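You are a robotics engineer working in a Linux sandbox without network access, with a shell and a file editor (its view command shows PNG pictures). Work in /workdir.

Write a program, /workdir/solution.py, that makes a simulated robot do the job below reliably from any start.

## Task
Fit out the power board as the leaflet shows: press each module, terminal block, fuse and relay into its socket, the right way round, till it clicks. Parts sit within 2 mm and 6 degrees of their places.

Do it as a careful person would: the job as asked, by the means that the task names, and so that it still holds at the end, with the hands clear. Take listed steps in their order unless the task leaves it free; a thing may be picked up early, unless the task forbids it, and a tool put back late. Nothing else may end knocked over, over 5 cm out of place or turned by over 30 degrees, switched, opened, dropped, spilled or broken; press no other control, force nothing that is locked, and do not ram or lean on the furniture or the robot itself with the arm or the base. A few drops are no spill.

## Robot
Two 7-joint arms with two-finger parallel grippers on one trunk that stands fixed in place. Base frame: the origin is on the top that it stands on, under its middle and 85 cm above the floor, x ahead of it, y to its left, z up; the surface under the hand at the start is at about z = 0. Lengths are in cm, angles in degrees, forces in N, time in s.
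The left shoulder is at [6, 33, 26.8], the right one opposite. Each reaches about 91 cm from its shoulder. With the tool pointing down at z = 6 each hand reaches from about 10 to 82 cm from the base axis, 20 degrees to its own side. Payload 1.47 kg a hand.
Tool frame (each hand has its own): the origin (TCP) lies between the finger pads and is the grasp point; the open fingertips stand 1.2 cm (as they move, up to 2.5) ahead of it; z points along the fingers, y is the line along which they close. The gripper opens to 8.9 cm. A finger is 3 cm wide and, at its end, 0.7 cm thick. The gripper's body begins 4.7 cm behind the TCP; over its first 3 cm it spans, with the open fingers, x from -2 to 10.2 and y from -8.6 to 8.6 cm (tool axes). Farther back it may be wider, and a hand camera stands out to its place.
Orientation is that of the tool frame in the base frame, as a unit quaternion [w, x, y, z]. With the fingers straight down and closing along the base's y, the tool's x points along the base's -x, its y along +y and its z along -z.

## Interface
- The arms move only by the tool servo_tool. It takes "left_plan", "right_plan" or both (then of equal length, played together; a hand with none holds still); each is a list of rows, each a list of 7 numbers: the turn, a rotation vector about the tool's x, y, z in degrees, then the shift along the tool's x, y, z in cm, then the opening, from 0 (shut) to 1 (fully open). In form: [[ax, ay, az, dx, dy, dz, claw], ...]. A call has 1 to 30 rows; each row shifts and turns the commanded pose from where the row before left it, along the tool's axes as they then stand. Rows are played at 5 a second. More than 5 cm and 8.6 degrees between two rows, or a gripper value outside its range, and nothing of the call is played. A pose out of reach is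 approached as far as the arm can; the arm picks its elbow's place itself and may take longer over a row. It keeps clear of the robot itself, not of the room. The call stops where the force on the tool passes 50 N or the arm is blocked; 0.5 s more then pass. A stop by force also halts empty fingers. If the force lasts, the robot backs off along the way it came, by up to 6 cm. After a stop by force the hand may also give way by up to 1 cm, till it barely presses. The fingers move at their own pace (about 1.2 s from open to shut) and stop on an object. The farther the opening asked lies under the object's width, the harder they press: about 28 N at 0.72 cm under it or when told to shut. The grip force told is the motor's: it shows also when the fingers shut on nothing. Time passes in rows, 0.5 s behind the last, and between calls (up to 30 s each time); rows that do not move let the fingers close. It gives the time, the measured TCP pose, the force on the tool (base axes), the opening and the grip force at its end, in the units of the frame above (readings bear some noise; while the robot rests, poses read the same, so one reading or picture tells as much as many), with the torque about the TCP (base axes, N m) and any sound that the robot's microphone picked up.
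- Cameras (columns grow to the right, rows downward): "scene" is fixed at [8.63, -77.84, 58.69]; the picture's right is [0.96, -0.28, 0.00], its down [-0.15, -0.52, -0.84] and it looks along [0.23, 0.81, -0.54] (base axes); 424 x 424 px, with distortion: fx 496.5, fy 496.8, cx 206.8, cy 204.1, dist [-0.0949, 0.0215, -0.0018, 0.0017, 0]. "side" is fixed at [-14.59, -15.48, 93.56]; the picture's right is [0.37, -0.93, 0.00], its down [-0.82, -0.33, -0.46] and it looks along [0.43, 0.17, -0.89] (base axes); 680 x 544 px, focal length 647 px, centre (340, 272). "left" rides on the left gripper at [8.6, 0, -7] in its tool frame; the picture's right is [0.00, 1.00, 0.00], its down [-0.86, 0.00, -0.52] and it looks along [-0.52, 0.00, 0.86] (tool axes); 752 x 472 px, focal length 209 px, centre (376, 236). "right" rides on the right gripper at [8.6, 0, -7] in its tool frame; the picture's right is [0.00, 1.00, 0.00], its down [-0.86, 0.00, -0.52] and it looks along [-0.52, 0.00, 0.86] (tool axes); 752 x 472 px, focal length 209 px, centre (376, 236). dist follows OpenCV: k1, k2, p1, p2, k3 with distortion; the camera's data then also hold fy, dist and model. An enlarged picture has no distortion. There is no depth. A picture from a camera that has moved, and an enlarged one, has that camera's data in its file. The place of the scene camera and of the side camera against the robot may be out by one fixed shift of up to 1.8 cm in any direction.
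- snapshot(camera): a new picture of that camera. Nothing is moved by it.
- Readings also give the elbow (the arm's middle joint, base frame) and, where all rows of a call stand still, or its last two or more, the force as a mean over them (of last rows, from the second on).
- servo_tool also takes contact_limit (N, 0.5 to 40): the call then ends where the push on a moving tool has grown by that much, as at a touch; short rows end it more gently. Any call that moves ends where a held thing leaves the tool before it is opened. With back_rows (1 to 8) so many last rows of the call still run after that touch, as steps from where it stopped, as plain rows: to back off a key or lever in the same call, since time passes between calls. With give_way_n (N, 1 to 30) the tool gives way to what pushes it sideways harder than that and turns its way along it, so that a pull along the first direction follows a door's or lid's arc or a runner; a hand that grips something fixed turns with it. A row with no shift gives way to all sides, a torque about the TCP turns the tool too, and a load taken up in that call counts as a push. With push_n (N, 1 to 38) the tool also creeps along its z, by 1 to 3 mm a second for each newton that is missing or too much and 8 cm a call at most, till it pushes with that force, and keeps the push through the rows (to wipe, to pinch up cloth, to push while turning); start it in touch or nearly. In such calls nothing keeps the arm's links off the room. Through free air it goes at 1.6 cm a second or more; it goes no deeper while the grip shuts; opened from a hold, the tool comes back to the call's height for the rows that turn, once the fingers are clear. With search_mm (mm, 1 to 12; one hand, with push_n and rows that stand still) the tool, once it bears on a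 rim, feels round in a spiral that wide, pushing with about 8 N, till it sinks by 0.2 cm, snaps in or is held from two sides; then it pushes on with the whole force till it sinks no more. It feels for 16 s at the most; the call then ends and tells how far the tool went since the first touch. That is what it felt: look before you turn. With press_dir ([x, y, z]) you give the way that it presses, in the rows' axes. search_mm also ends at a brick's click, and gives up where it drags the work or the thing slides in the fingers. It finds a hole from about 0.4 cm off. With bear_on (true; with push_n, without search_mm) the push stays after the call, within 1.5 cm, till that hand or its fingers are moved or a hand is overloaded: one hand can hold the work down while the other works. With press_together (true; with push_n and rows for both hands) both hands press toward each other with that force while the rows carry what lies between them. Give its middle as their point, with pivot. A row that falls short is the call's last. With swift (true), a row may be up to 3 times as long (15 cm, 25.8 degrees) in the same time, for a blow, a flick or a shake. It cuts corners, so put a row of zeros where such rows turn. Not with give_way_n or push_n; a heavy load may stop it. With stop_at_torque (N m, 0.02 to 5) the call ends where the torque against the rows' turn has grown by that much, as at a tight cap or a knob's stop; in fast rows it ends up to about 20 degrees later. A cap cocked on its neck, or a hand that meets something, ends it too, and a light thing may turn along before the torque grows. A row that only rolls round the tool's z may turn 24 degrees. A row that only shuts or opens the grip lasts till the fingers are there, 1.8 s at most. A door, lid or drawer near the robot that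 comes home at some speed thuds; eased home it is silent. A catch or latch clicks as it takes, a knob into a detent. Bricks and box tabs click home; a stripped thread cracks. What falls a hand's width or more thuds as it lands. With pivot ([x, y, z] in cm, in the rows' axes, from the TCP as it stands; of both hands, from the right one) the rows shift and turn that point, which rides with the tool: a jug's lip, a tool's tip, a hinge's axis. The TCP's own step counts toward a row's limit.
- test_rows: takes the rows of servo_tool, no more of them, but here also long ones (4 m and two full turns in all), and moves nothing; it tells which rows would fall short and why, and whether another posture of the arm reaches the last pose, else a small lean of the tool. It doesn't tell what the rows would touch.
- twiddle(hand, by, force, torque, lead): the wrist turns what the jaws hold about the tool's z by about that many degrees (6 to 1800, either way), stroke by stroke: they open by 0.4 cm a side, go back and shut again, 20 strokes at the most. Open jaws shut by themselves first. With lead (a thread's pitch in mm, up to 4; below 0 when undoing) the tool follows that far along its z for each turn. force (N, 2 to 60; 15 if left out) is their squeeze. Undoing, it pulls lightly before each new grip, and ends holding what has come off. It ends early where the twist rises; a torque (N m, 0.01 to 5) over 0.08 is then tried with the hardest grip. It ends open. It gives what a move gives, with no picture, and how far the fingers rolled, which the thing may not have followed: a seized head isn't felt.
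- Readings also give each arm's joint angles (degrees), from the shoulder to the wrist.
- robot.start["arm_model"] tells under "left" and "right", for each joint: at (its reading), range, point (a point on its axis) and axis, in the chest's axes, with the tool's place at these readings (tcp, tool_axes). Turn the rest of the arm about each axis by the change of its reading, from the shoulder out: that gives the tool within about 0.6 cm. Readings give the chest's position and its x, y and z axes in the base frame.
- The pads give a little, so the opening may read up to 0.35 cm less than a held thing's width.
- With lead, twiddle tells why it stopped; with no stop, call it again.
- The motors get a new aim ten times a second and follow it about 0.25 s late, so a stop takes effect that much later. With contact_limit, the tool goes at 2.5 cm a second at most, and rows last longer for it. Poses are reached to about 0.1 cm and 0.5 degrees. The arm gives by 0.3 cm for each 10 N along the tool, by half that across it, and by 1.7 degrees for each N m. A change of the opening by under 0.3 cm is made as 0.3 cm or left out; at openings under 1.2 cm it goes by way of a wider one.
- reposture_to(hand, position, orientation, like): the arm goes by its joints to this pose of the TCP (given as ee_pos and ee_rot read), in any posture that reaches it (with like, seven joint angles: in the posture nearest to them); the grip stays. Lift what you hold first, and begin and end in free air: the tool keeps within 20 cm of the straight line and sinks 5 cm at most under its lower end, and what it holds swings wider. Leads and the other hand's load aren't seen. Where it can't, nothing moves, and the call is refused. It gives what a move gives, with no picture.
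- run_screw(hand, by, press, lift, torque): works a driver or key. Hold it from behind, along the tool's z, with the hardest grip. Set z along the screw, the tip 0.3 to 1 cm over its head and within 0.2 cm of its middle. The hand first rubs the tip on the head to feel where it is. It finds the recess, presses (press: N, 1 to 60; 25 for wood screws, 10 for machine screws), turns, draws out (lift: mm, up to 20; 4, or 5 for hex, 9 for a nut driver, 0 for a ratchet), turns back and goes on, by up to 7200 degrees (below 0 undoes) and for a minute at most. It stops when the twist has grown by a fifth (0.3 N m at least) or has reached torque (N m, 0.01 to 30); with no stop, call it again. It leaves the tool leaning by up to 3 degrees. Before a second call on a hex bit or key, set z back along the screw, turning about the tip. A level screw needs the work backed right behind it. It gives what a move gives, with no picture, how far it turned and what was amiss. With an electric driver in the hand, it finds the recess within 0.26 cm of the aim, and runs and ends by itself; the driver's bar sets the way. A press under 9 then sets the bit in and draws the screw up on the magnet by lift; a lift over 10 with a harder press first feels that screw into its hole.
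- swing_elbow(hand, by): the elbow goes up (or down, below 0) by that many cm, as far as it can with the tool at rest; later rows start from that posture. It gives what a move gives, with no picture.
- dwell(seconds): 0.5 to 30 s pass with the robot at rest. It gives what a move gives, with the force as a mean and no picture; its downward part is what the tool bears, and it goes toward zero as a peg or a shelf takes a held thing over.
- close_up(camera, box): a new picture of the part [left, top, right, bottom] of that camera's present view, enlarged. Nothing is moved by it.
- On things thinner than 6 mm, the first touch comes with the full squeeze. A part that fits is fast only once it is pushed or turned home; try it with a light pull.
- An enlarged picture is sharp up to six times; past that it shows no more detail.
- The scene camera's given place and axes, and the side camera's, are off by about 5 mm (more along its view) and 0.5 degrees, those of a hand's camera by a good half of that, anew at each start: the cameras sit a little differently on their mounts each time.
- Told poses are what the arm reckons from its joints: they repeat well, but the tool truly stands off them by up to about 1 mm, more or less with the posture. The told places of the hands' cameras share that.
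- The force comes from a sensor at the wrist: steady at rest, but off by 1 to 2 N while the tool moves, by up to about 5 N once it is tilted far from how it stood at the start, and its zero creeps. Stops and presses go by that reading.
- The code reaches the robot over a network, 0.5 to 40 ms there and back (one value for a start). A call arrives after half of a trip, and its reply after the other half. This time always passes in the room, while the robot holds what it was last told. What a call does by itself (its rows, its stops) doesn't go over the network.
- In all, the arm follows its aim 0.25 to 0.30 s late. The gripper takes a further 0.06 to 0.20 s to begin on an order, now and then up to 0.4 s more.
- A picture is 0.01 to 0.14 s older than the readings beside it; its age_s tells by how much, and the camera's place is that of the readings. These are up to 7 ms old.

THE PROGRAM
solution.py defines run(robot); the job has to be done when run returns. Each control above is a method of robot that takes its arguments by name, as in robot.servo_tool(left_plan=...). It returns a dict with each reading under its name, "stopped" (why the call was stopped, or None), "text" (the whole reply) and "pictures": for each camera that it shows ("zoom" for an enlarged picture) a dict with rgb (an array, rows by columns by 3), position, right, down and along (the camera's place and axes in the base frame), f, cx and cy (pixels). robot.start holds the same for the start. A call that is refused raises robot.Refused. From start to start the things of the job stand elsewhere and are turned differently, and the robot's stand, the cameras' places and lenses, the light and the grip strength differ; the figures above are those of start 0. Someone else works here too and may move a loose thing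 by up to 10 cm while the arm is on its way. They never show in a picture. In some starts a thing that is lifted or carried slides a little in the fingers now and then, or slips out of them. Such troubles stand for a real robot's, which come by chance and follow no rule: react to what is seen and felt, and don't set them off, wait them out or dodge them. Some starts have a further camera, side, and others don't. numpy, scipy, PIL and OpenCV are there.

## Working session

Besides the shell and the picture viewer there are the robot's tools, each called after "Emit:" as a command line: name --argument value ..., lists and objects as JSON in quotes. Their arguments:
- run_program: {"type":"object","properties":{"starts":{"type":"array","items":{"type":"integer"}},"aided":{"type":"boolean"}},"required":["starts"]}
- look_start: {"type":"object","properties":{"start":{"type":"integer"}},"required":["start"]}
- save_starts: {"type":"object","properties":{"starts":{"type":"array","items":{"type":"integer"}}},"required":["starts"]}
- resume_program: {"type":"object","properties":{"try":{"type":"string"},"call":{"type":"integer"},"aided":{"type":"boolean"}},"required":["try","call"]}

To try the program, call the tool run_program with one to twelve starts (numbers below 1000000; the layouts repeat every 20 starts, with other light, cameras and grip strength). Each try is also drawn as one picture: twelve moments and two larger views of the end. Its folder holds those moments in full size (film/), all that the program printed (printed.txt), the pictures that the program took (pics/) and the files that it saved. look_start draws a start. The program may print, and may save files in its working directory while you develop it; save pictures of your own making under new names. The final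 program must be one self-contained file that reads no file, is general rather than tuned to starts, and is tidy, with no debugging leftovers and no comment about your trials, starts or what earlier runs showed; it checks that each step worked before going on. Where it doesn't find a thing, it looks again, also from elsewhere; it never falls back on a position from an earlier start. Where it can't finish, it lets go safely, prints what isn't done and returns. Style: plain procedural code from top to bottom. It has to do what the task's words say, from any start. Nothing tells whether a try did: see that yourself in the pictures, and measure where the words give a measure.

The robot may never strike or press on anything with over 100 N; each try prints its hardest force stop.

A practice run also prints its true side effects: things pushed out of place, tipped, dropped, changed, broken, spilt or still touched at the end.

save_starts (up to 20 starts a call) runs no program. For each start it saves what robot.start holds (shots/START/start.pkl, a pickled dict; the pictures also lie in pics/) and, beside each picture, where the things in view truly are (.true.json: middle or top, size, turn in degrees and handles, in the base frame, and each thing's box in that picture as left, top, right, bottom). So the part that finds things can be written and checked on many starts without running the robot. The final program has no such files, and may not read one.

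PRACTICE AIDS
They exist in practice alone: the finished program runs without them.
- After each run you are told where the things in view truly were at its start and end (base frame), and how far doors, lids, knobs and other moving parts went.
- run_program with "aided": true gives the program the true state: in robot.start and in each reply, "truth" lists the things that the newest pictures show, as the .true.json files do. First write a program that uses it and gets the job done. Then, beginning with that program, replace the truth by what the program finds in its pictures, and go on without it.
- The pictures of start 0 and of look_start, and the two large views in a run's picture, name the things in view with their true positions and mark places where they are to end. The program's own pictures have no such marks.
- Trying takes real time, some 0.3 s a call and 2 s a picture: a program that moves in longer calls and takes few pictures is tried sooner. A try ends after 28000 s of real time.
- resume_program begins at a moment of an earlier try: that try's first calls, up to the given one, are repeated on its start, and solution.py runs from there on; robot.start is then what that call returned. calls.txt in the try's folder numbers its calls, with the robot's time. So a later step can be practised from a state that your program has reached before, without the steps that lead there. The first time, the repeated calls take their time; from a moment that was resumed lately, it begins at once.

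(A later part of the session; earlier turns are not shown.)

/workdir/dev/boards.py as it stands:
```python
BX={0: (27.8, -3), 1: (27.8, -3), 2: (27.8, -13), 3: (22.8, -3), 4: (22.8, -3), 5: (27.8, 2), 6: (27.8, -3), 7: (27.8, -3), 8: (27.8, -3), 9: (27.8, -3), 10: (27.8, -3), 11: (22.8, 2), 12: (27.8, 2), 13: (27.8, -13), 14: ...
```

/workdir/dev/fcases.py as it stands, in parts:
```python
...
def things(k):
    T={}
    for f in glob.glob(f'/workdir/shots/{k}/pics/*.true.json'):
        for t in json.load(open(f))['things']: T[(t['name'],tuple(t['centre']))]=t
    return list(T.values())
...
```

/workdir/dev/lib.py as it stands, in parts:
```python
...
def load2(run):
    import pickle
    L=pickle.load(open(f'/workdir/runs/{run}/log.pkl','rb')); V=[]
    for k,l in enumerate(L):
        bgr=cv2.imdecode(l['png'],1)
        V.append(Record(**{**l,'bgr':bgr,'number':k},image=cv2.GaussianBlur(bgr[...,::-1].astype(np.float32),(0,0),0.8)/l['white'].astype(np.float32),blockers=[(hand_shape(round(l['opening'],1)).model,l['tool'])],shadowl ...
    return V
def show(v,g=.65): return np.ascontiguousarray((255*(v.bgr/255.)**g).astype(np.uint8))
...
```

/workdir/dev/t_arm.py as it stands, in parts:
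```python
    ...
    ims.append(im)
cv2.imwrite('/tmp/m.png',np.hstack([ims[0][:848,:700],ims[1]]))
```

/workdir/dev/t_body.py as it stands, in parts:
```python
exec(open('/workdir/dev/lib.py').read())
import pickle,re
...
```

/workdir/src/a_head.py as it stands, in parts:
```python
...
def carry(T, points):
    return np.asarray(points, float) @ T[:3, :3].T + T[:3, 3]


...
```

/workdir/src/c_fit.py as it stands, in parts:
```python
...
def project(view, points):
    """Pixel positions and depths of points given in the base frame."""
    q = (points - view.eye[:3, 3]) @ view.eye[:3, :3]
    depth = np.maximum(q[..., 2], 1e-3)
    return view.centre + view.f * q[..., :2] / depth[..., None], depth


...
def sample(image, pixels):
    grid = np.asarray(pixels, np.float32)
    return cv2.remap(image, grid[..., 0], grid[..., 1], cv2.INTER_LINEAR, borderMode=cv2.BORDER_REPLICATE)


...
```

Emit:
run_program --starts '[94,95,98,99,91,96]' --aided true

```text
start 94: the program ran to its end; ended at 741 s after 609 calls; force stops 0; side effects: none; picture: runs/025_start94/film.png
truly, at the start (base frame, cm): plug-in relay middle [29.4, 20.9, 2.7], turned 19.0 degrees; plug-in relay middle [31.4, 11.4, 2.7], turned 0.0 degrees; red blade fuse middle [20.7, 17.0, 1.1], turned 89.0 degrees; blue blade fuse middle [17.0, 13.5, 0.2], turned -62.0 degrees; yellow blade fuse middle [24.7, 24.4, 0.2], turned -25.0 degrees; small terminal block middle [17.5, -19.9, 1.0], turned -53.0 degrees; large terminal block middle [25.5, -15.6, 1.9], turned 3.0 degrees; driver module middle [24.8, -30.6, 1.0], turned -127.0 degrees; controller module middle [30.8, -16.3, 1.6], turned 5.0 degrees; power board leaflet middle [47.8, -3.0, 13.3], turned -90.0 degrees;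 fifth-lowest-row sixth-from-left drawer middle [66.9, -8.9, 26.2], slid to 0.0 (shut 0.0, open 11.8); fourth-lowest-row sixth-from-left drawer middle [66.9, -8.9, 21.7], slid to 0.0 (shut 0.0, open 11.8); fifth-lowest-row fifth-from-left drawer middle [66.9, -3.0, 26.2], slid to 0.0 (shut 0.0, open 11.8); fourth-lowest-row fifth-from-left drawer middle [66.9, -3.0, 21.7], slid to 0.0 (shut 0.0, open 11.8); bolts drawer middle [66.9, -8.9, 30.7], slid to 0.0 (shut 0.0, open 11.8); servos drawer middle [66.9, -3.0, 30.7], slid to 0.0 (shut 0.0, open 11.8)
truly, at the end (base frame, cm): plug-in relay middle [31.3, -1.4, 4.1], turned -90.0 degrees; plug-in relay middle [31.3, 3.6, 4.1], turned -90.0 degrees; red blade fuse middle [27.1, 3.9, 3.2], turned -90.0 degrees; blue blade fuse middle [27.1, 0.8, 3.3], turned 90.0 degrees; yellow blade fuse middle [27.1, -2.4, 3.2], turned 90.0 degrees; small terminal block middle [23.5, 2.6, 3.2], turned -90.0 degrees; large terminal block middle [23.5, -4.2, 3.2], turned -90.0 degrees; driver module middle [31.1, -6.0, 3.3], turned -90.0 degrees; controller module middle [29.3, -10.2, 3.0], turned -90.0 degrees; alcohol dispenser dish middle [25.0, 75.0, 10.0], slid to -0.0 (shut 0.0, open 0.7); servo horn middle [29.9, 42.8, 7.1], turned to -0.0 degrees (shut -92.0, open 92.0); practice board middle [27.0, 54.0, 0.8], turned -86.0 degrees; servo angle dial middle [24.1, 43.8, 3.9], turned to -0.0 degrees (shut -90.0, open 90.0); three-way terminal block middle [32.8, 56.5, 0.7], turned -62.0 degrees; jumper wire middle [26.9, 62.9, 0.2], turned -15.0 degrees; alcohol dispenser middle [25.0, 75.0, 4.4], turned -90.0 degrees
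truly, parts that move: fifth-lowest-row sixth-from-left drawer slides from 0 (shut) to 118 (open) mm: 0 at the start, 0 to 0 on the way, 0 at the end; fourth-lowest-row sixth-from-left drawer slides from 0 (shut) to 118 (open) mm: 0 at the start, 0 to 0 on the way, 0 at the end; fifth-lowest-row fifth-from-left drawer slides from 0 (shut) to 118 (open) mm: 0 at the start, 0 to 0 on the way, 0 at the end; fourth-lowest-row fifth-from-left drawer slides from 0 (shut) to 118 (open) mm: 0 at the start, 0 to 0 on the way, 0 at the end; bolts drawer slides from 0 (shut) to 118 (open) mm: 0 at the start, 0 to 0 on the way, 0 at the end; servos drawer slides from 0 (shut) to 118 (open) mm: 0 at the start, 0 to 0 on the way, 0 at the end; batteries drawer slides from 0 (shut) to 118 (open) mm: 0 at the start, 0 to 0 on the way, 0 at the end; nuts drawer slides from 0 (shut) to 118 (open) mm: 0 at the start, 0 to 0 on the way, 0 at the end
Setback with the small terminal block: the small terminal block is no longer where it was
All parts are in their sockets.
t 740.8 calls 609

start 95: the program ran to its end; ended at 948 s after 720 calls; force stops 0; side effects: none; picture: runs/025_start95/film.png
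truly, at the start (base frame, cm): plug-in relay middle [34.8, 27.8, 1.8], turned 93.0 degrees; plug-in relay middle [30.0, 12.1, 2.7], turned 41.0 degrees; red blade fuse middle [16.0, 12.9, 0.2], turned -26.0 degrees; blue blade fuse middle [23.0, 10.6, 2.2], turned -90.0 degrees; yellow blade fuse middle [17.4, 17.0, 0.2], turned -180.0 degrees; small terminal block middle [22.5, -27.3, 1.9], turned 87.0 degrees; large terminal block middle [22.2, -20.4, 1.9], turned 27.0 degrees; driver module middle [28.6, -22.9, 1.9], turned -163.0 degrees; controller module middle [34.4, -18.0, 1.6], turned -175.0 degrees; battery pack middle [29.1, 36.2, 4.6], turned -90.0 degrees; fifth-lowest-row far-left drawer middle [66.9, 20.8, 26.2], slid to 0.0 (shut 0.0, open 11.8); power board leaflet middle [47.8, -3.0, 13.3], turned -90.0 degrees; relays drawer middle [66.9, 20.8, 30.7], slid to 0.0 (shut 0.0, open 11.8); servo horn middle [29.9, 42.8, 7.1], turned to -0.0 degrees (shut -92.0, open 92.0); fourth-lowest-row far-left drawer middle [66.9, 20.8, 21.7], slid to 0.0 (shut 0.0, open 11.8); battery holder middle [64.6, 19.5, 15.4], turned -88.0 degrees
truly, at the end (base frame, cm): plug-in relay middle [31.3, 3.6, 4.1], turned -90.0 degrees; plug-in relay middle [31.3, -1.4, 4.1], turned -90.0 degrees; red blade fuse middle [27.1, 4.0, 3.2], turned -90.0 degrees; blue blade fuse middle [27.1, 0.8, 3.2], turned -90.0 degrees; yellow blade fuse middle [27.1, -2.4, 3.3], turned 90.0 degrees; small terminal block middle [23.5, 2.6, 3.2], turned -90.0 degrees; large terminal block middle [23.5, -4.2, 3.2], turned -90.0 degrees; driver module middle [31.1, -6.0, 3.3], turned -90.0 degrees; controller module middle [29.3, -10.2, 3.0], turned -90.0 degrees; alcohol dispenser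 dish middle [25.0, 75.0, 10.0], slid to -0.0 (shut 0.0, open 0.7); servo horn middle [29.9, 42.8, 7.1], turned to -0.0 degrees (shut -92.0, open 92.0); practice board middle [27.0, 54.0, 0.8], turned -86.0 degrees; three-way terminal block middle [32.8, 56.5, 0.7], turned -62.0 degrees; servo angle dial middle [24.1, 43.8, 3.9], turned to -0.0 degrees (shut -90.0, open 90.0); jumper wire middle [27.0, 62.9, 0.2], turned -15.0 degrees; jumper wire middle [22.9, 60.1, 0.2], turned -55.0 degrees
truly, parts that move: fifth-lowest-row far-left drawer slides from 0 (shut) to 118 (open) mm: 0 at the start, 0 to 0 on the way, 0 at the end; relays drawer slides from 0 (shut) to 118 (open) mm: 0 at the start, 0 to 0 on the way, 0 at the end; servo horn turns from -92 (shut) to 92 (open) degrees: -0 at the start, -0 to -0 on the way, -0 at the end; fourth-lowest-row far-left drawer slides from 0 (shut) to 118 (open) mm: 0 at the start, 0 to 0 on the way, 0 at the end; boards drawer slides from 0 (shut) to 118 (open) mm: 0 at the start, 0 to 0 on the way, 0 at the end; terminals drawer slides from 0 (shut) to 118 (open) mm: 0 at the start, 0 to 0 on the way, 0 at the end; alcohol dispenser dish slides from 0 (shut) to 7 (open) mm: -0 at the start, -0 to -0 on the way, -0 at the end; nuts drawer slides from 0 (shut) to 118 (open) mm: 0 at the start, 0 to 0 on the way, 0 at the end
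Setback with the large terminal block: the large terminal block is no longer where it was
Setback with the yellow blade fuse: the fingers met something on their way to the yellow blade fuse
Setback with the yellow blade fuse: the yellow blade fuse did not stay between the fingers
Setback with the yellow blade fuse: the yellow blade fuse did not stay between the fingers
All parts are in their sockets.
t 947.6 calls 720

start 98: the program ran to its end; ended at 988 s after 756 calls; force stops 0; side effects: none; picture: runs/025_start98/film.png
truly, at the start (base frame, cm): plug-in relay middle [24.6, 20.5, 1.8], turned 17.0 degrees; plug-in relay middle [28.7, 5.9, 2.7], turned 61.0 degrees; red blade fuse middle [21.0, 8.8, 1.1], turned 107.0 degrees; blue blade fuse middle [14.2, 4.5, 1.1], turned -157.0 degrees; yellow blade fuse middle [16.3, 18.0, 0.2], turned -178.0 degrees; small terminal block middle [19.1, -26.1, 1.9], turned 156.0 degrees; large terminal block middle [14.6, -24.3, 1.9], turned 53.0 degrees; driver module middle [25.1, -38.3, 1.0], turned 167.0 degrees; controller module middle [22.9, -20.7, 1.6], turned -107.0 degrees; relays drawer middle [61.9, 15.8, 30.7], slid to 0.0 (shut 0.0, open 11.8); boards drawer middle [61.8, 12.9, 35.0], slid to 0.0 (shut 0.0, open 11.8); terminals drawer middle [61.9, 9.9, 30.7], slid to 0.0 (shut 0.0, open 11.8); fifth-lowest-row far-left drawer middle [61.9, 15.8, 26.2], slid to 0.0 (shut 0.0, open 11.8); fifth-lowest-row second-from-left drawer middle [61.9, 9.9, 26.2], slid to 0.0 (shut 0.0, open 11.8); thick tied wire coil middle [57.1, -20.2, 21.9], turned -60.0 degrees; micro servo middle [60.8, 15.8, 21.1], turned -98.0 degrees
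truly, at the end (base frame, cm): plug-in relay middle [26.3, -6.5, 4.1], turned -90.0 degrees; plug-in relay middle [26.3, -1.5, 4.1], turned -90.0 degrees; red blade fuse middle [22.1, -1.1, 3.3], turned 90.0 degrees; blue blade fuse middle [22.1, -4.3, 3.3], turned -90.0 degrees; yellow blade fuse middle [22.1, -7.5, 3.3], turned -90.0 degrees; small terminal block middle [18.5, -2.4, 3.2], turned -90.0 degrees; large terminal block middle [18.5, -9.2, 3.2], turned -90.0 degrees; driver module middle [26.1, -11.0, 3.3], turned -90.0 degrees; controller module middle [24.3, -15.2, 3.0], turned -90.0 degrees; alcohol dispenser middle [20.0, 70.0, 4.4], turned -90.0 degrees; three-way terminal block middle [27.8, 51.5, 0.7], turned -62.0 degrees; jumper wire middle [22.0, 57.9, 0.2], turned -15.0 degrees; servo horn middle [24.9, 37.8, 7.1], turned to -0.0 degrees (shut -92.0, open 92.0); practice board middle [22.0, 49.0, 0.8], turned -86.0 degrees; jumper wire middle [17.9, 55.1, 0.2], turned -55.0 degrees; servo angle dial middle [19.1, 38.8, 3.9], turned to -0.0 degrees (shut -90.0, open 90.0)
truly, parts that move: relays drawer slides from 0 (shut) to 118 (open) mm: 0 at the start, 0 to 0 on the way, 0 at the end; boards drawer slides from 0 (shut) to 118 (open) mm: 0 at the start, 0 to 0 on the way, 0 at the end; terminals drawer slides from 0 (shut) to 118 (open) mm: 0 at the start, 0 to 0 on the way, 0 at the end; fifth-lowest-row far-left drawer slides from 0 (shut) to 118 (open) mm: 0 at the start, 0 to 0 on the way, 0 at the end; fifth-lowest-row second-from-left drawer slides from 0 (shut) to 118 (open) mm: 0 at the start, 0 to 0 on the way, 0 at the end; proto drawer slides from 0 (shut) to 118 (open) mm: 0 at the start, 0 to 0 on the way, 0 at the end;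 nuts drawer slides from 0 (shut) to 118 (open) mm: 0 at the start, 0 to 0 on the way, 0 at the end; bolts drawer slides from 0 (shut) to 118 (open) mm: 0 at the start, 0 to 0 on the way, 0 at the end
Setback with the large terminal block: the left arm was stopped on its way: stopped (left hand): the held thing left the tool; the commanded pose is now the measured one
All parts are in their sockets.
t 988.4 calls 756

start 99: the program ran to its end; ended at 1089 s after 815 calls; force stops 0; side effects: none; picture: runs/025_start99/film.png
truly, at the start (base frame, cm): plug-in relay middle [26.4, 20.2, 1.4], turned 165.0 degrees; plug-in relay middle [26.4, 6.4, 2.7], turned 0.0 degrees; red blade fuse middle [12.9, 10.4, 0.6], turned 90.0 degrees; blue blade fuse middle [20.1, 7.4, 1.1], turned 57.0 degrees; yellow blade fuse middle [21.4, 20.2, 0.2], turned -57.0 degrees; small terminal block middle [19.5, -37.9, 1.0], turned -139.0 degrees; large terminal block middle [19.7, -24.1, 1.9], turned 164.0 degrees; driver module middle [24.7, -27.1, 1.9], turned 37.0 degrees; controller module middle [26.2, -22.8, 1.6], turned -96.0 degrees; angle bracket middle [57.9, -14.2, 21.3], turned -108.0 degrees; fifth-lowest-row seventh-from-left drawer middle [61.8, -19.9, 26.2], slid to 0.0 (shut 0.0, open 11.8); fifth-lowest-row far-right drawer middle [61.4, -25.9, 26.2], slid to 0.4 (shut 0.0, open 11.8); breadboard middle [56.9, -8.0, 21.8], turned -90.0 degrees; fourth-lowest-row seventh-from-left drawer middle [61.8, -19.9, 21.7], slid to 0.0 (shut 0.0, open 11.8); long relay middle [57.9, 9.9, 26.3], turned -82.0 degrees; fourth-lowest-row far-right drawer middle [61.8, -25.9, 21.7], slid to 0.0 (shut 0.0, open 11.8)
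truly, at the end (base frame, cm): plug-in relay middle [26.2, -1.4, 4.1], turned -90.0 degrees; plug-in relay middle [26.2, -6.4, 4.1], turned -90.0 degrees; red blade fuse middle [22.1, -1.0, 3.3], turned -90.0 degrees; blue blade fuse middle [22.1, -4.2, 3.2], turned -90.0 degrees; yellow blade fuse middle [22.1, -7.4, 3.3], turned 90.0 degrees; small terminal block middle [18.5, -2.4, 3.2], turned -90.0 degrees; large terminal block middle [18.5, -9.2, 3.2], turned -90.0 degrees; driver module middle [26.1, -11.0, 3.3], turned -90.0 degrees; controller module middle [24.3, -15.2, 3.0], turned -90.0 degrees; alcohol dispenser middle [20.0, 70.0, 4.4], turned -90.0 degrees; three-way terminal block middle [27.8, 51.5, 0.7], turned -62.0 degrees; jumper wire middle [22.0, 57.9, 0.2], turned -15.0 degrees; servo horn middle [24.9, 37.8, 7.1], turned to -0.0 degrees (shut -92.0, open 92.0); practice board middle [22.0, 49.0, 0.8], turned -86.0 degrees; jumper wire middle [17.9, 55.1, 0.2], turned -55.0 degrees; servo angle dial middle [19.1, 38.8, 3.9], turned to -0.0 degrees (shut -90.0, open 90.0)
truly, parts that move: fifth-lowest-row seventh-from-left drawer slides from 0 (shut) to 118 (open) mm: 0 at the start, 0 to 0 on the way, 0 at the end; fifth-lowest-row far-right drawer slides from 0 (shut) to 118 (open) mm: 4 at the start, 4 to 4 on the way, 4 at the end; fourth-lowest-row seventh-from-left drawer slides from 0 (shut) to 118 (open) mm: 0 at the start, 0 to 0 on the way, 0 at the end; fourth-lowest-row far-right drawer slides from 0 (shut) to 118 (open) mm: 0 at the start, 0 to 0 on the way, 0 at the end; nuts drawer slides from 0 (shut) to 118 (open) mm: 0 at the start, 0 to 0 on the way, 0 at the end; motors drawer slides from 0 (shut) to 118 (open) mm: 0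 at the start, 0 to 0 on the way, 0 at the end; proto drawer slides from 0 (shut) to 118 (open) mm: 0 at the start, 0 to 0 on the way, 0 at the end; bolts drawer slides from 0 (shut) to 118 (open) mm: 0 at the start, 0 to 0 on the way, 0 at the end
Setback with the large terminal block: the left arm was stopped on its way: stopped (left hand): the held thing left the tool; the commanded pose is now the measured one
Setback with the small terminal block: the left arm was stopped on its way: stopped (left hand): the held thing left the tool; the commanded pose is now the measured one
Setback with the red blade fuse: the fingers met something on their way to the red blade fuse
All parts are in their sockets.
t 1089.1 calls 815

start 91: the program ran to its end; ended at 1007 s after 781 calls; force stops 0; side effects: none; picture: runs/025_start91/film.png
truly, at the start (base frame, cm): plug-in relay middle [33.3, 32.2, 1.8], turned 90.0 degrees; plug-in relay middle [23.7, 15.5, 2.7], turned 99.0 degrees; red blade fuse middle [20.1, 19.3, 1.1], turned -177.0 degrees; blue blade fuse middle [15.7, 14.1, 1.1], turned -5.0 degrees; yellow blade fuse middle [17.5, 28.9, 0.2], turned 62.0 degrees; small terminal block middle [20.2, -18.6, 1.9], turned 172.0 degrees; large terminal block middle [15.9, -12.2, 1.9], turned -118.0 degrees; driver module middle [31.0, -22.6, 1.9], turned -34.0 degrees; controller module middle [26.2, -12.8, 1.6], turned -96.0 degrees; power board leaflet middle [42.8, 2.0, 13.3], turned -90.0 degrees; long socket strip middle [57.1, -1.2, 15.5], turned -99.0 degrees; fourth-lowest-row sixth-from-left drawer middle [61.9, -4.0, 21.7], slid to 0.0 (shut 0.0, open 11.8); control knob middle [56.7, 0.4, 10.6], turned -76.0 degrees; fifth-lowest-row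 fifth-from-left drawer middle [61.9, 2.0, 26.2], slid to 0.0 (shut 0.0, open 11.8); fourth-lowest-row fifth-from-left drawer middle [61.9, 2.0, 21.7], slid to 0.0 (shut 0.0, open 11.8); third-lowest-row centre-right drawer middle [61.8, -1.0, 16.1], slid to 0.0 (shut 0.0, open 11.8)
truly, at the end (base frame, cm): plug-in relay middle [26.3, 8.6, 4.1], turned -90.0 degrees; plug-in relay middle [26.3, 3.6, 4.1], turned -90.0 degrees; red blade fuse middle [22.1, 9.0, 3.3], turned 90.0 degrees; blue blade fuse middle [22.1, 5.8, 3.3], turned -90.0 degrees; yellow blade fuse middle [22.1, 2.6, 3.2], turned 90.0 degrees; small terminal block middle [18.5, 7.6, 3.2], turned -91.0 degrees; large terminal block middle [18.5, 0.8, 3.2], turned -90.0 degrees; driver module middle [26.1, -1.0, 3.3], turned -90.0 degrees; controller module middle [24.3, -5.2, 3.0], turned -90.0 degrees; servo horn middle [24.9, 47.8, 7.1], turned to -0.0 degrees (shut -92.0, open 92.0); servo angle dial middle [19.1, 48.8, 3.9], turned to -0.0 degrees (shut -90.0, open 90.0); practice board middle [22.0, 59.0, 0.8], turned -86.0 degrees; three-way terminal block middle [27.8, 61.5, 0.7], turned -62.0 degrees; battery pack middle [24.1, 41.2, 4.6], turned -90.0 degrees; alcohol dispenser dish middle [20.0, 80.0, 10.0], slid to -0.0 (shut 0.0, open 0.7); servo tester switch middle [18.7, 44.4, 3.2], turned to -12.0 degrees (shut -12.0, open 12.0)
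truly, parts that move: fourth-lowest-row sixth-from-left drawer slides from 0 (shut) to 118 (open) mm: 0 at the start, 0 to 0 on the way, 0 at the end; fifth-lowest-row fifth-from-left drawer slides from 0 (shut) to 118 (open) mm: 0 at the start, 0 to 0 on the way, 0 at the end; fourth-lowest-row fifth-from-left drawer slides from 0 (shut) to 118 (open) mm: 0 at the start, 0 to 0 on the way, 0 at the end; third-lowest-row centre-right drawer slides from 0 (shut) to 118 (open) mm: 0 at the start, 0 to 0 on the way, 0 at the end; relays drawer slides from 0 (shut) to 118 (open) mm: 0 at the start, 0 to 0 on the way, 0 at the end; fifth-lowest-row far-left drawer slides from 0 (shut) to 118 (open) mm: 0 at the start, 0 to 0 on the way, 0 at the end; caps drawer slides from 0 (shut) to 118 (open) mm: 0 at the start, 0 to 0 on the way, 0 at the end; servo horn turns from -92 (shut) to 92 (open) degrees: -0 at the start, -0 to -0 on the way, -0 at the end
Setback with the controller module: the left arm was stopped on its way: stopped (left hand): the held thing left the tool; the commanded pose is now the measured one
Setback with the yellow blade fuse: the yellow blade fuse did not come squarely between the fingers
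All parts are in their sockets.
t 1006.9 calls 781

start 96: the program ran to its end; ended at 851 s after 677 calls; force stops 0; side effects: none; picture: runs/025_start96/film.png
truly, at the start (base frame, cm): plug-in relay middle [31.4, 18.2, 2.7], turned -98.0 degrees; plug-in relay middle [34.1, 12.9, 2.7], turned -80.0 degrees; red blade fuse middle [19.7, 11.2, 1.8], turned 82.0 degrees; blue blade fuse middle [17.9, 10.4, 0.6], turned -104.0 degrees; yellow blade fuse middle [11.1, 24.2, 0.2], turned 37.0 degrees; small terminal block middle [19.6, -35.3, 1.0], turned 9.0 degrees; large terminal block middle [20.9, -18.8, 1.9], turned 161.0 degrees; driver module middle [32.1, -23.1, 1.9], turned -169.0 degrees; controller module middle [28.7, -17.4, 1.6], turned -32.0 degrees; angle bracket middle [62.9, -9.2, 21.3], turned -108.0 degrees; power board leaflet middle [47.8, -3.0, 13.3], turned -90.0 degrees; micro servo middle [65.8, 20.8, 21.1], turned -98.0 degrees; fifth-lowest-row far-left drawer middle [66.9, 20.8, 26.2], slid to 0.0 (shut 0.0, open 11.8); relays drawer middle [66.9, 20.8, 30.7], slid to 0.0 (shut 0.0, open 11.8); fifth-lowest-row seventh-from-left drawer middle [66.9, -14.9, 26.2], slid to 0.0 (shut 0.0, open 11.8); breadboard middle [61.9, -3.0, 21.8], turned -90.0 degrees
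truly, at the end (base frame, cm): plug-in relay middle [31.3, 3.6, 4.1], turned -90.0 degrees; plug-in relay middle [31.2, -1.4, 4.1], turned -90.0 degrees; red blade fuse middle [27.1, 4.0, 3.3], turned -90.0 degrees; blue blade fuse middle [27.1, 0.8, 3.2], turned -90.0 degrees; yellow blade fuse middle [27.1, -2.4, 3.3], turned 90.0 degrees; small terminal block middle [23.5, 2.6, 3.2], turned -90.0 degrees; large terminal block middle [23.5, -4.2, 3.2], turned -90.0 degrees; driver module middle [31.1, -6.0, 3.3], turned -90.0 degrees; controller module middle [29.3, -10.2, 3.0], turned -90.0 degrees; servo horn middle [29.9, 42.8, 7.1], turned to -0.0 degrees (shut -92.0, open 92.0); practice board middle [27.0, 54.0, 0.8], turned -86.0 degrees; three-way terminal block middle [32.8, 56.5, 0.7], turned -62.0 degrees; servo angle dial middle [24.1, 43.8, 3.9], turned to -0.0 degrees (shut -90.0, open 90.0); jumper wire middle [27.0, 62.9, 0.2], turned -15.0 degrees; jumper wire middle [20.6, 47.8, 0.2], turned 50.0 degrees; servo tester switch middle [23.7, 39.4, 3.2], turned to -12.0 degrees (shut -12.0, open 12.0)
truly, parts that move: fifth-lowest-row far-left drawer slides from 0 (shut) to 118 (open) mm: 0 at the start, 0 to 0 on the way, 0 at the end; relays drawer slides from 0 (shut) to 118 (open) mm: 0 at the start, 0 to 0 on the way, 0 at the end; fifth-lowest-row seventh-from-left drawer slides from 0 (shut) to 118 (open) mm: 0 at the start, 0 to 0 on the way, 0 at the end; fourth-lowest-row far-left drawer slides from 0 (shut) to 118 (open) mm: 0 at the start, 0 to 0 on the way, 0 at the end; fifth-lowest-row second-from-left drawer slides from 0 (shut) to 118 (open) mm: 0 at the start, 0 to 0 on the way, 0 at the end; terminals drawer slides from 0 (shut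) to 118 (open) mm: 0 at the start, 0 to 0 on the way, 0 at the end; bolts drawer slides from 0 (shut) to 118 (open) mm: 0 at the start, 0 to 0 on the way, 0 at the end; fourth-lowest-row seventh-from-left drawer slides from 0 (shut) to 118 (open) mm: 0 at the start, 0 to 0 on the way, 0 at the end
Setback with the blue blade fuse: the fingers met something on their way to the blue blade fuse
All parts are in their sockets.
t 851.4 calls 677
```

```bash
cd /workdir && cp -r src bak/src_025 && for r in runs/025_*; do echo $r; grep -E "SETBACK|EXC|WRONG|REFUSED" $r/dev.txt | cut -c1-170; done
```

```text
runs/025_start91
SETBACK swing<travel<visit the left arm was stopped on its way: stopped (left hand): the held thing left the tool; the commanded pose is now the measured one
# 168 swing<travel<visit reposture_to REFUSED it found no way there; nothing moved [-2.686053331496467, 24.033796580520875, 57.61252297959463, 136.59212904395287, -40.629
# 392 swing<travel<visit reposture_to REFUSED it found no way there; nothing moved [-13.172517167777572, -22.53971542973774, 86.57279152346113, 132.20424587435932, -64.52
# 394 swing<swing<travel reposture_to REFUSED it found no way there; nothing moved [-13.172517167777572, -22.53971542973774, 86.57279152346113, 132.20424587435932, -64.52
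# 397 swing<travel<visit reposture_to REFUSED it found no way there; nothing moved [-47.670422784773315, -37.50516852952421, 82.75328577744725, 136.08883491001941, -135.7
# 398 swing<swing<travel reposture_to REFUSED it found no way there; nothing moved [-30.48521139238666, -30.552584264762107, 84.52664288872361, 134.19441745500973, -99.35
SETBACK grasp<hand_over<fit_once the yellow blade fuse did not come squarely between the fingers
runs/025_start94
SETBACK close_in<pick_up<fit_once the small terminal block is no longer where it was
# 318 swing<travel<visit reposture_to REFUSED it found no way there; nothing moved [36.886956026151836, -12.736393086591058, 17.26865838062866, 147.77105530629262, 5.1002
runs/025_start95
SETBACK close_in<pick_up<fit_once the large terminal block is no longer where it was
SETBACK slide_over<pinch<pick_up the fingers met something on their way to the yellow blade fuse
SETBACK pinch<pick_up<fit_once the yellow blade fuse did not stay between the fingers
SETBACK pinch<pick_up<fit_once the yellow blade fuse did not stay between the fingers
runs/025_start96
# 331 swing<travel<visit reposture_to REFUSED it found no way there; nothing moved [58.10861466394633, -19.84623723591543, -68.85462054763576, 151.49296880429154, 43.5032
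SETBACK slide_over<pinch<pick_up the fingers met something on their way to the blue blade fuse
# 531 swing<travel<visit reposture_to REFUSED it found no way there; nothing moved [31.52006926564823, -18.754483061125637, 32.56773926178377, 155.986535132397, 94.190313
runs/025_start98
SETBACK swing<travel<visit the left arm was stopped on its way: stopped (left hand): the held thing left the tool; the commanded pose is now the measured one
# 247 swing<travel<visit reposture_to REFUSED it found no way there; nothing moved [9.31261969017472, -36.82358916184544, 28.538478817458017, 164.72677063250146, 60.84043
# 248 swing<swing<travel reposture_to REFUSED it found no way there; nothing moved [44.75630984508736, -34.96179458092272, 8.21923940872901, 163.91338531625073, 103.52021
# 415 swing<travel<visit reposture_to REFUSED it found no way there; nothing moved [-8.256547909380474, -28.425574853006747, 71.6405450244048, 142.74724482597713, 34.7856
runs/025_start99
SETBACK swing<travel<visit the left arm was stopped on its way: stopped (left hand): the held thing left the tool; the commanded pose is now the measured one
SETBACK swing<travel<visit the left arm was stopped on its way: stopped (left hand): the held thing left the tool; the commanded pose is now the measured one
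SETBACK slide_over<pinch<pick_up the fingers met something on their way to the red blade fuse
# 559 swing<travel<visit reposture_to REFUSED it found no way there; nothing moved [111.26552269977212, 18.527543371586344, -91.3677199527958, 125.50688040762307, 40.2823
# 704 swing<travel<visit reposture_to REFUSED it found no way there; nothing moved [-39.954889004294735, 7.555490544739417, 34.40902219698756, 144.6745916330605, -127.583
# 731 swing<travel<visit reposture_to REFUSED it found no way there; nothing moved [21.508464996350238, 5.8749083275553495, 35.0003756869546, 140.2906851963678, -20.72297
```

View /workdir/runs/025_start95/film.png

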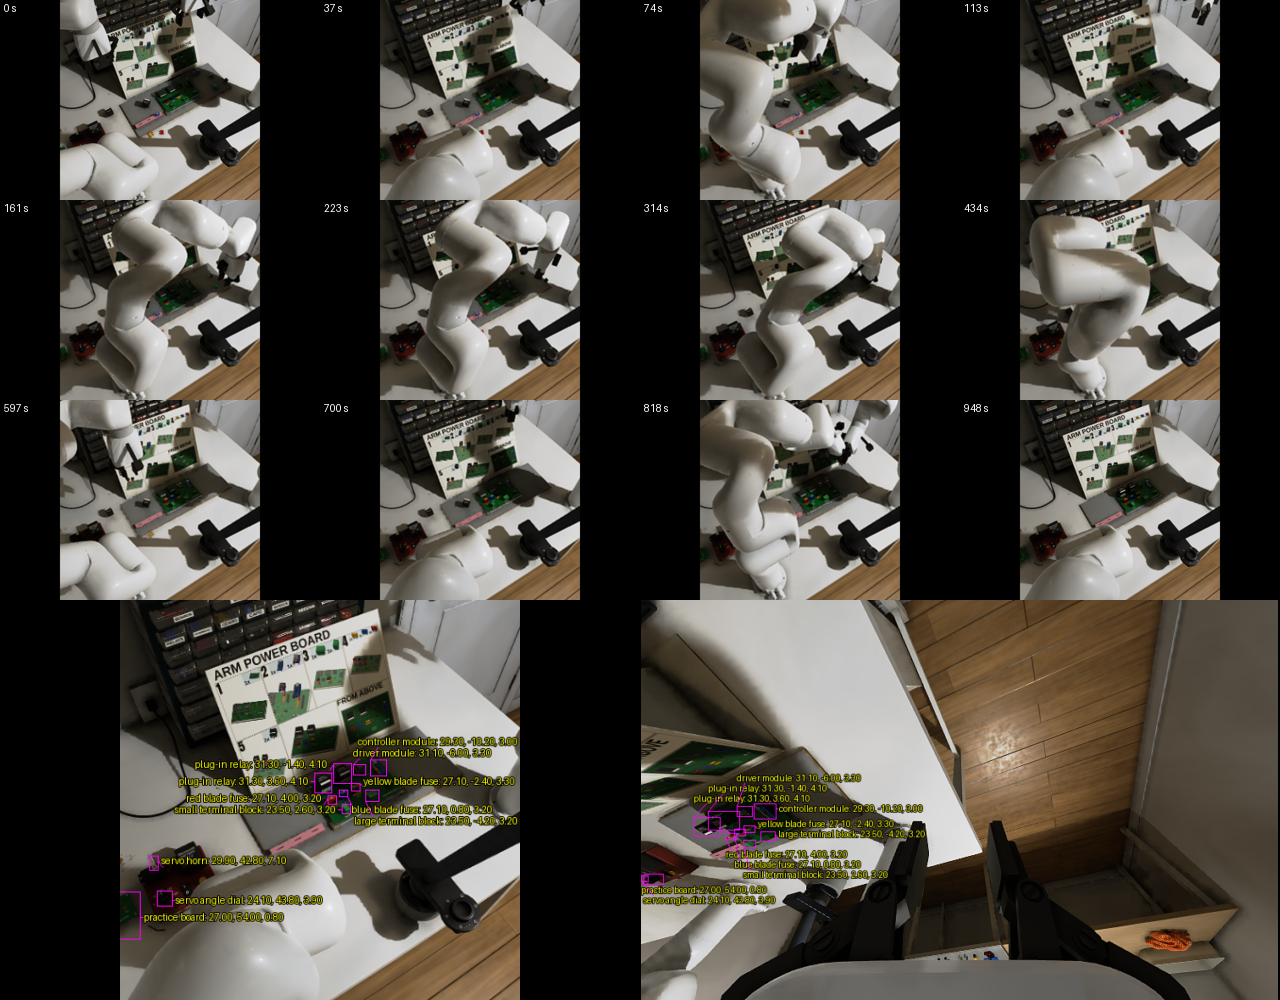

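```bash
cd /workdir && cat dev/lib.py | head -50 && ls runs | tail -45 | tr '\n' ' '
```

```text
import sys,glob
for _f in sorted(glob.glob('/workdir/src/[a-y]_*.py')): exec(compile(open(_f).read(),_f,'exec'))
np.set_printoptions(precision=3,suppress=True,linewidth=200)
def mkview(l,C=None,M=None):
    if C is None: C,M=l['position'],np.array([l['right'],l['down'],l['along']])
    M=Rotation.from_matrix(M).as_matrix()
    return Record(image=cv2.GaussianBlur(l['rgb'].astype(np.float32),(0,0),0.8),eye=pose(M.T,C),f=l['f'],centre=np.array([l['cx'],l['cy']])-0.5,blockers=[])
def draw(view,items,gamma=0.7,r=1,up=1):
    im=np.ascontiguousarray((255*(np.clip(view.image,0,255)/255)**gamma).astype(np.uint8)[...,::-1])
    if up!=1: im=cv2.resize(im,None,fx=up,fy=up,interpolation=cv2.INTER_CUBIC)
    for model,T in items:
        for p in outline(model,T,view).pixel: cv2.circle(im,tuple((((p+.5)*up-.5)*16).round().astype(int)),16*r,(255,0,255) ,-1,cv2.LINE_AA,4)
    return im
def crop(im,view,X,r,size=None,up=1):
    p,d=project(view,np.array([X],float));r=int(r*view.f/d[0]*up)
    M=np.float32([[1,0,r-p[0,0]*up],[0,1,r-p[0,1]*up]]);o=cv2.warpAffine(im,M,(2*r,2*r))
    return cv2.resize(o,(size,size),interpolation=cv2.INTER_AREA) if size else o
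def load2(run):
    import pickle
    L=pickle.load(open(f'/workdir/runs/{run}/log.pkl','rb')); V=[]
    for k,l in enumerate(L):
        bgr=cv2.imdecode(l['png'],1)
        V.append(Record(**{**l,'bgr':bgr,'number':k},image=cv2.GaussianBlur(bgr[...,::-1].astype(np.float32),(0,0),0.8)/l['white'].astype(np.float32),blockers=[(hand_shape(round(l['opening'],1)).model,l['tool'])],shadowless=False))
    return V
def show(v,g=.65): return np.ascontiguousarray((255*(v.bgr/255.)**g).astype(np.uint8))
def wires(im,v,solids,col=(0,255,0)):
    for r in solids:
        T=pose(r[:9].reshape(3,3),r[9:12]); h=r[12:15]+r[15]
        c=np.array(list(itertools.product(*zip(-h,h))),float)
        for i in range(8):
            for j in (1,2,4):
                if not i&j:
                    p,d=project(v,carry(T,np.linspace(c[i],c[i|j],30)))
                    for k in range(29):
                        if min(d[k],d[k+1])>2 and abs(p[k:k+2]).max()<5000: cv2.line(im,tuple(p[k].round().astype(int)),tuple(p[k+1].round().astype(int)),col,1,cv2.LINE_AA)
def load3(run):
    """old logs, recalibrated with the joint-zero model"""
    import pickle,os
    V=load2(run)
    if not hasattr(V[0],'bias'): return V
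    cell=set_up(Record(start=pickle.load(open('/workdir/shots/0/start.pkl','rb')))); cell.board=V[-1].board
    for v in V: v.tool=shift(*v.bias)@v.tool
    f=f'/tmp/cal_{run}.pkl'
    if not os.path.exists(f):
        g=globals(); keep=g['board_sightings']
        g['board_sightings']=lambda cell,arm:[(v,fit_pose(BOARD,cell.board,[v],(1,1,1,2,2,2),(.8,.6,.5,.4,.3,.2,.12,.06,.03))[0]) for v in [v for v in V if v.tag=='calib' and v.hand==arm.name][1:]]
        calibrate(cell); g['board_sightings']=keep
        pickle.dump((cell.board,{a.name:(a.mount,a.zero) for a in cell.arms}),open(f,'wb'))
    B,S=pickle.load(open(f,'rb'))
    for v in V:
011_start8 012_start8 013_start8 014_start12 014_start8 015_start8 016_start8 017_start8 018_start41 018_start42 018_start43 018_start44 018_start45 018_start47 019_start62 019_start63 019_start64 019_start67 020_start62 020_start63 020_start64 020_start67 021_start64 021_start66 021_start69 021_start70 021_start71 021_start73 022_start0 023_start71 023_start73 023_start76 023_start77 024_start80 024_start81 024_start85 024_start88 024_start92 024_start93 025_start91 025_start94 025_start95 025_start96 025_start98 025_start99 
```

```bash
cd /workdir && cat > dev/t_boards.py <<'E'
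exec(open('/workdir/dev/lib.py').read())
import os,pickle
runs={}
for r in sorted(os.listdir('/workdir/runs')):
    if int(r[:3])>=20 and r[:3]!='022' and os.path.exists(f'/workdir/runs/{r}/log.pkl'): runs[int(r.split('start')[1])%20]=r
tiles=[]
for k in range(20):
    V=load2(runs[k])
    v=[v for v in V if v.caller.startswith('board_sightings') and v.f>300][0]
    B=V[-1].board
    xs,ys=np.meshgrid(np.arange(6.5,-6.5,-1/16),np.arange(10,-10,-1/16),indexing='ij')
    pts=carry(B,np.stack([xs,ys,0*xs],-1))
    im=sample(show(v),project(v,pts)[0]); cv2.putText(im,str(k),(2,14),0,.5,(0,255,255),1); tiles.append(im)
cv2.imwrite('/tmp/m.png',np.vstack([np.hstack(tiles[i:i+4]) for i in range(0,20,4)]))
E
python3 dev/t_boards.py
```

```text
(no output)
```

View /tmp/m.png

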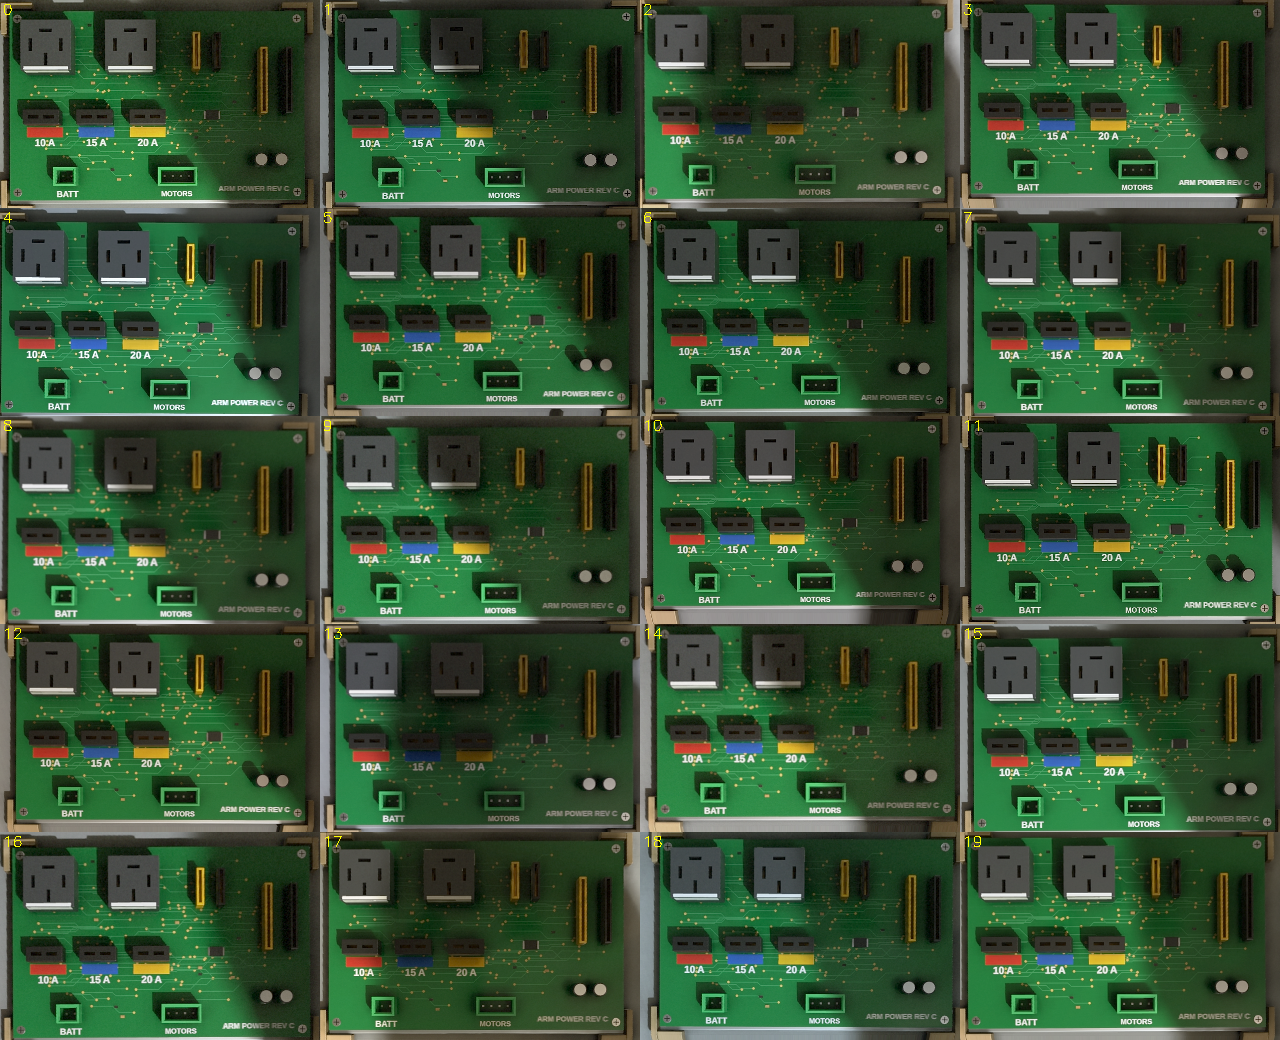

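```bash
cd /workdir && cat dev/fcases.py dev/t_stress.py dev/t_flat.py | cut -c1-260; cat tr.py | head -30; ls /tmp/*.pkl
```

```text
from lib import *
import pickle,time,sys,json
from multiprocessing import Pool
from boards import BX
START=pickle.load(open('/workdir/shots/0/start.pkl','rb'))
def things(k):
    T={}
    for f in glob.glob(f'/workdir/shots/{k}/pics/*.true.json'):
        for t in json.load(open(f))['things']: T[(t['name'],tuple(t['centre']))]=t
    return list(T.values())
def flat(cell,kind,xy,yaw):
    R=turn(z=yaw+90)@turn(y=87); T=shift(*np.r_[xy,0]-carry(R,kind.middle))@R
    c=carry(T,kind.corners); return shift(z=ground(cell,np.array([[*xy,0.]]))[0]-c[:,2].min())@T
def mk(k,colour,flip):
    cell=set_up(Record(start=START)); B=shift(*BX[k],2.08); place_board(cell,B,B); me=None
    order=list(FUSES)
    for p in cell.parts: p.fitted=p.kind is not RELAY and not any(p.kind is FUSES[c] for c in order[order.index(colour):])
    for t in things(k):
        c=np.array(t['centre'])
        if t['name']=='plug-in relay': cell.loose.append(Record(kind=RELAY,pose=shift(*c-RELAY.middle)@turn(z=t['yaw']),score=12))
        for col in order[order.index(colour):]:
            if t['name']==col+' blade fuse':
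                K=FUSES[col]; P=shift(*c-K.middle) if c[2]==2.2 else flat(cell,K,c[:2],t['yaw']+180*flip)
                cell.loose.append(Record(kind=K,pose=P,score=9))
                if col==colour: me=cell.loose[-1] if c[2] in(.2,1.1) else None
    return cell,me,next(p for p in cell.parts if p.kind is FUSES[colour])
def gs(g): return f"ax{abs(g.pose[:3,1]).argmax()} f{g.firmness:.2f}"
CASES=[(k,c,f) for k in range(20) for c in FUSES for f in (0,1)]
from fcases import *
def rest(cell,kind,xy,rng,face=None):
    n=kind.rests_on[rng.integers(len(kind.rests_on)) if face is None else face]
    R=pose(Rotation.align_vectors([[0,0,-1]],[n])[0].as_matrix()); R=turn(z=rng.uniform(0,360))@R
    T=shift(*np.r_[xy,0]-carry(R,kind.middle))@R; c=carry(T,kind.corners)
    return shift(z=ground(cell,np.array([[*xy,0.]]))[0]-c[:,2].min()+0.0)@T
def one(a):
    seed,mode=a; rng=np.random.default_rng(seed)
    while True:
        k=rng.integers(20); cell=set_up(Record(start=START)); B=shift(*BX[k],2.08); place_board(cell,B,B)
        i=rng.integers(9); part=cell.parts[i]
        for p in cell.parts[:i]: p.fitted=True
        if mode=='sh':
            r,az=rng.uniform(9,13),np.radians(rng.uniform(-20,90)); s=rng.choice([-1,1]); xy=np.array([6+r*np.cos(az),s*(33-r*np.sin(az))])
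        else: xy=np.array([rng.uniform(5,BX[k][0]+9),BX[k][1]+rng.uniform(-38,34)])
        T=rest(cell,part.kind,xy,rng); c=carry(T,part.kind.corners)
        if on_board(cell,np.r_[xy,0],0.3): continue
        balls=np.c_[carry(T,balls_of([block(tuple(part.kind.corners[:,0].take([part.kind.corners[:,0].argmin(),part.kind.corners[:,0].argmax()])),tuple(part.kind.corners[:,1].take([part.kind.corners[:,1].argmin(),part.kind.corners[:,1].argmax()])),(0,part.kind
        balls=np.c_[np.r_[balls[balls[:,2]>c[:,2].min()+0.1],c],]; balls=np.c_[balls,np.zeros(len(balls))]
        if gaps(balls,np.concatenate([cell.bench,cell.stand])).min()>-0.02: break
    th=Record(kind=part.kind,pose=T,score=12); cell.loose=[th]
    p=plan_direct(cell,part,th); how='D'
    if not p: p=plan_handover(cell,part,th,0.2); how='H'
    if not p: p=plan_pinch(cell,th); how='P'
    return (how if p else '-',seed,k,part.kind.name,np.round(middle_of(th),1),np.round(middle_of(th)[:2]-BX[k],1),round(np.degrees(np.arccos(np.clip(T[2,2],-1,1)))),round(min(np.linalg.norm(xy-[6,s]) for s in(33,-33)),1),p and round(p.grip.firmness,2))
if __name__=='__main__':
    from collections import Counter
    R=Pool(2).map(one,[(s,sys.argv[1]) for s in range(int(sys.argv[2]))],1)
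    print(Counter(r[0] for r in R))
    for r in R:
        if r[0]=='-': print(*r)
from fcases import *
def one(c):
    cell,th,part=mk(*c)
    if th is None: return None
    t=time.time(); p=plan_handover(cell,part,th,0.2); how='H'
    if not p: p=plan_pinch(cell,th); how='P'
    return c,how if p else '-',p and (p.arm.name,round(p.grip.firmness,2),round(p.cost,1)),np.round(middle_of(th),1)
if __name__=='__main__':
    R=[r for r in Pool(2).map(one,CASES,1) if r]
    from collections import Counter; print(Counter(r[1] for r in R))
    for r in R:
        if r[1]=='-' or r[1]=='P' and (r[2][1]<0.45 or r[2][2]>-8): print(*r)
import json,glob,pickle,sys
PARTS=['plug-in relay','red blade fuse','blue blade fuse','yellow blade fuse','small terminal block','large terminal block','driver module','controller module']
def truth(i):
    out={}
    for f in glob.glob(f'shots/{i}/pics/*.true.json'):
        for t in json.load(open(f))['things']:
            out[(t['name'],tuple(t['centre']))]=t
    return list(out.values())
if __name__=='__main__':
  for i in range(20):
    s=pickle.load(open(f'shots/{i}/start.pkl','rb'))
    print('---',i,s['left_ee_pos'],s['right_ee_pos'],s['chest position'],[k for k in s if isinstance(s[k],dict)])
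    for t in sorted(truth(i),key=lambda t:t['name']):
        if 'drawer' in t['name']: continue
        print('  ',t['name'],t['centre'],t.get('size'),t.get('yaw'),t.get('tilt'),t.get('foot_top_z'))
/tmp/F.pkl
/tmp/cal_009_start21.pkl
/tmp/cal_009_start22.pkl
/tmp/cal_009_start23.pkl
/tmp/cal_009_start24.pkl
/tmp/cal_009_start25.pkl
/tmp/cal_009_start26.pkl
/tmp/cal_009_start27.pkl
/tmp/cal_009_start28.pkl
/tmp/cal_009_start29.pkl
/tmp/cal_009_start30.pkl
/tmp/poses21.pkl
/tmp/poses22.pkl
/tmp/poses23.pkl
/tmp/poses24.pkl
/tmp/poses25.pkl
/tmp/poses26.pkl
/tmp/poses27.pkl
/tmp/poses28.pkl
/tmp/poses29.pkl
/tmp/poses30.pkl
```

```bash
cd /workdir/dev && cat > t_dist.py <<'E'
from fcases import *
import itertools
P=['plug-in relay','red blade fuse','blue blade fuse','yellow blade fuse','small terminal block','large terminal block','driver module','controller module']
im=np.full((700,1300,3),255,np.uint8)
col=dict(zip(P,[(0,0,0),(0,0,255),(255,0,0),(0,180,220),(0,220,0),(0,110,0),(160,0,160),(255,150,0)]))
px=lambda x,y:(int(650-y*16),int(250-x*16))
near=[]
for k in range(20):
    T=[t for t in things(k) if t['name'] in P]
    for t in T:
        c=np.array(t['centre']); cv2.circle(im,px(c[0]-BX[k][0],c[1]-BX[k][1]),6,col[t['name']],-1); cv2.putText(im,'%.1f'%c[2],np.add(px(c[0]-BX[k][0],c[1]-BX[k][1]),(7,4)),0,.35,(90,90,90),1)
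    for a,b in itertools.combinations(T,2):
        d=np.linalg.norm(np.subtract(a['centre'],b['centre'])[:2])
        if d<5: near.append((round(d,1),k,a['name'],b['name']))
cv2.rectangle(im,px(9.1,25),px(-9.1,-25),(128,128,128),1); cv2.rectangle(im,px(5.9,9.2),px(-5.9,-9.2),(0,128,0),1); cv2.rectangle(im,px(-4,24.1),px(-5.6,11.5),(200,100,255),1)
cv2.imwrite('/tmp/m.png',im)
for n in sorted(near)[:25]: print(n)
print(sorted(set(map(tuple,[BX[k] for k in range(20)]))))
E
python3 t_dist.py
```

```text
(np.float64(2.0), 16, 'red blade fuse', 'blue blade fuse')
(np.float64(3.2), 0, 'red blade fuse', 'blue blade fuse')
(np.float64(4.2), 5, 'red blade fuse', 'blue blade fuse')
(np.float64(4.2), 12, 'red blade fuse', 'blue blade fuse')
(np.float64(4.2), 13, 'red blade fuse', 'blue blade fuse')
(np.float64(4.3), 15, 'red blade fuse', 'yellow blade fuse')
(np.float64(4.6), 1, 'large terminal block', 'controller module')
(np.float64(4.6), 19, 'driver module', 'controller module')
(np.float64(4.7), 7, 'small terminal block', 'large terminal block')
(np.float64(4.8), 6, 'red blade fuse', 'blue blade fuse')
(np.float64(4.8), 9, 'small terminal block', 'large terminal block')
(np.float64(4.8), 18, 'small terminal block', 'large terminal block')
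(np.float64(5.0), 1, 'plug-in relay', 'red blade fuse')
[(22.8, -8), (22.8, -3), (22.8, 2), (27.8, -13), (27.8, -3), (27.8, 2)]
```

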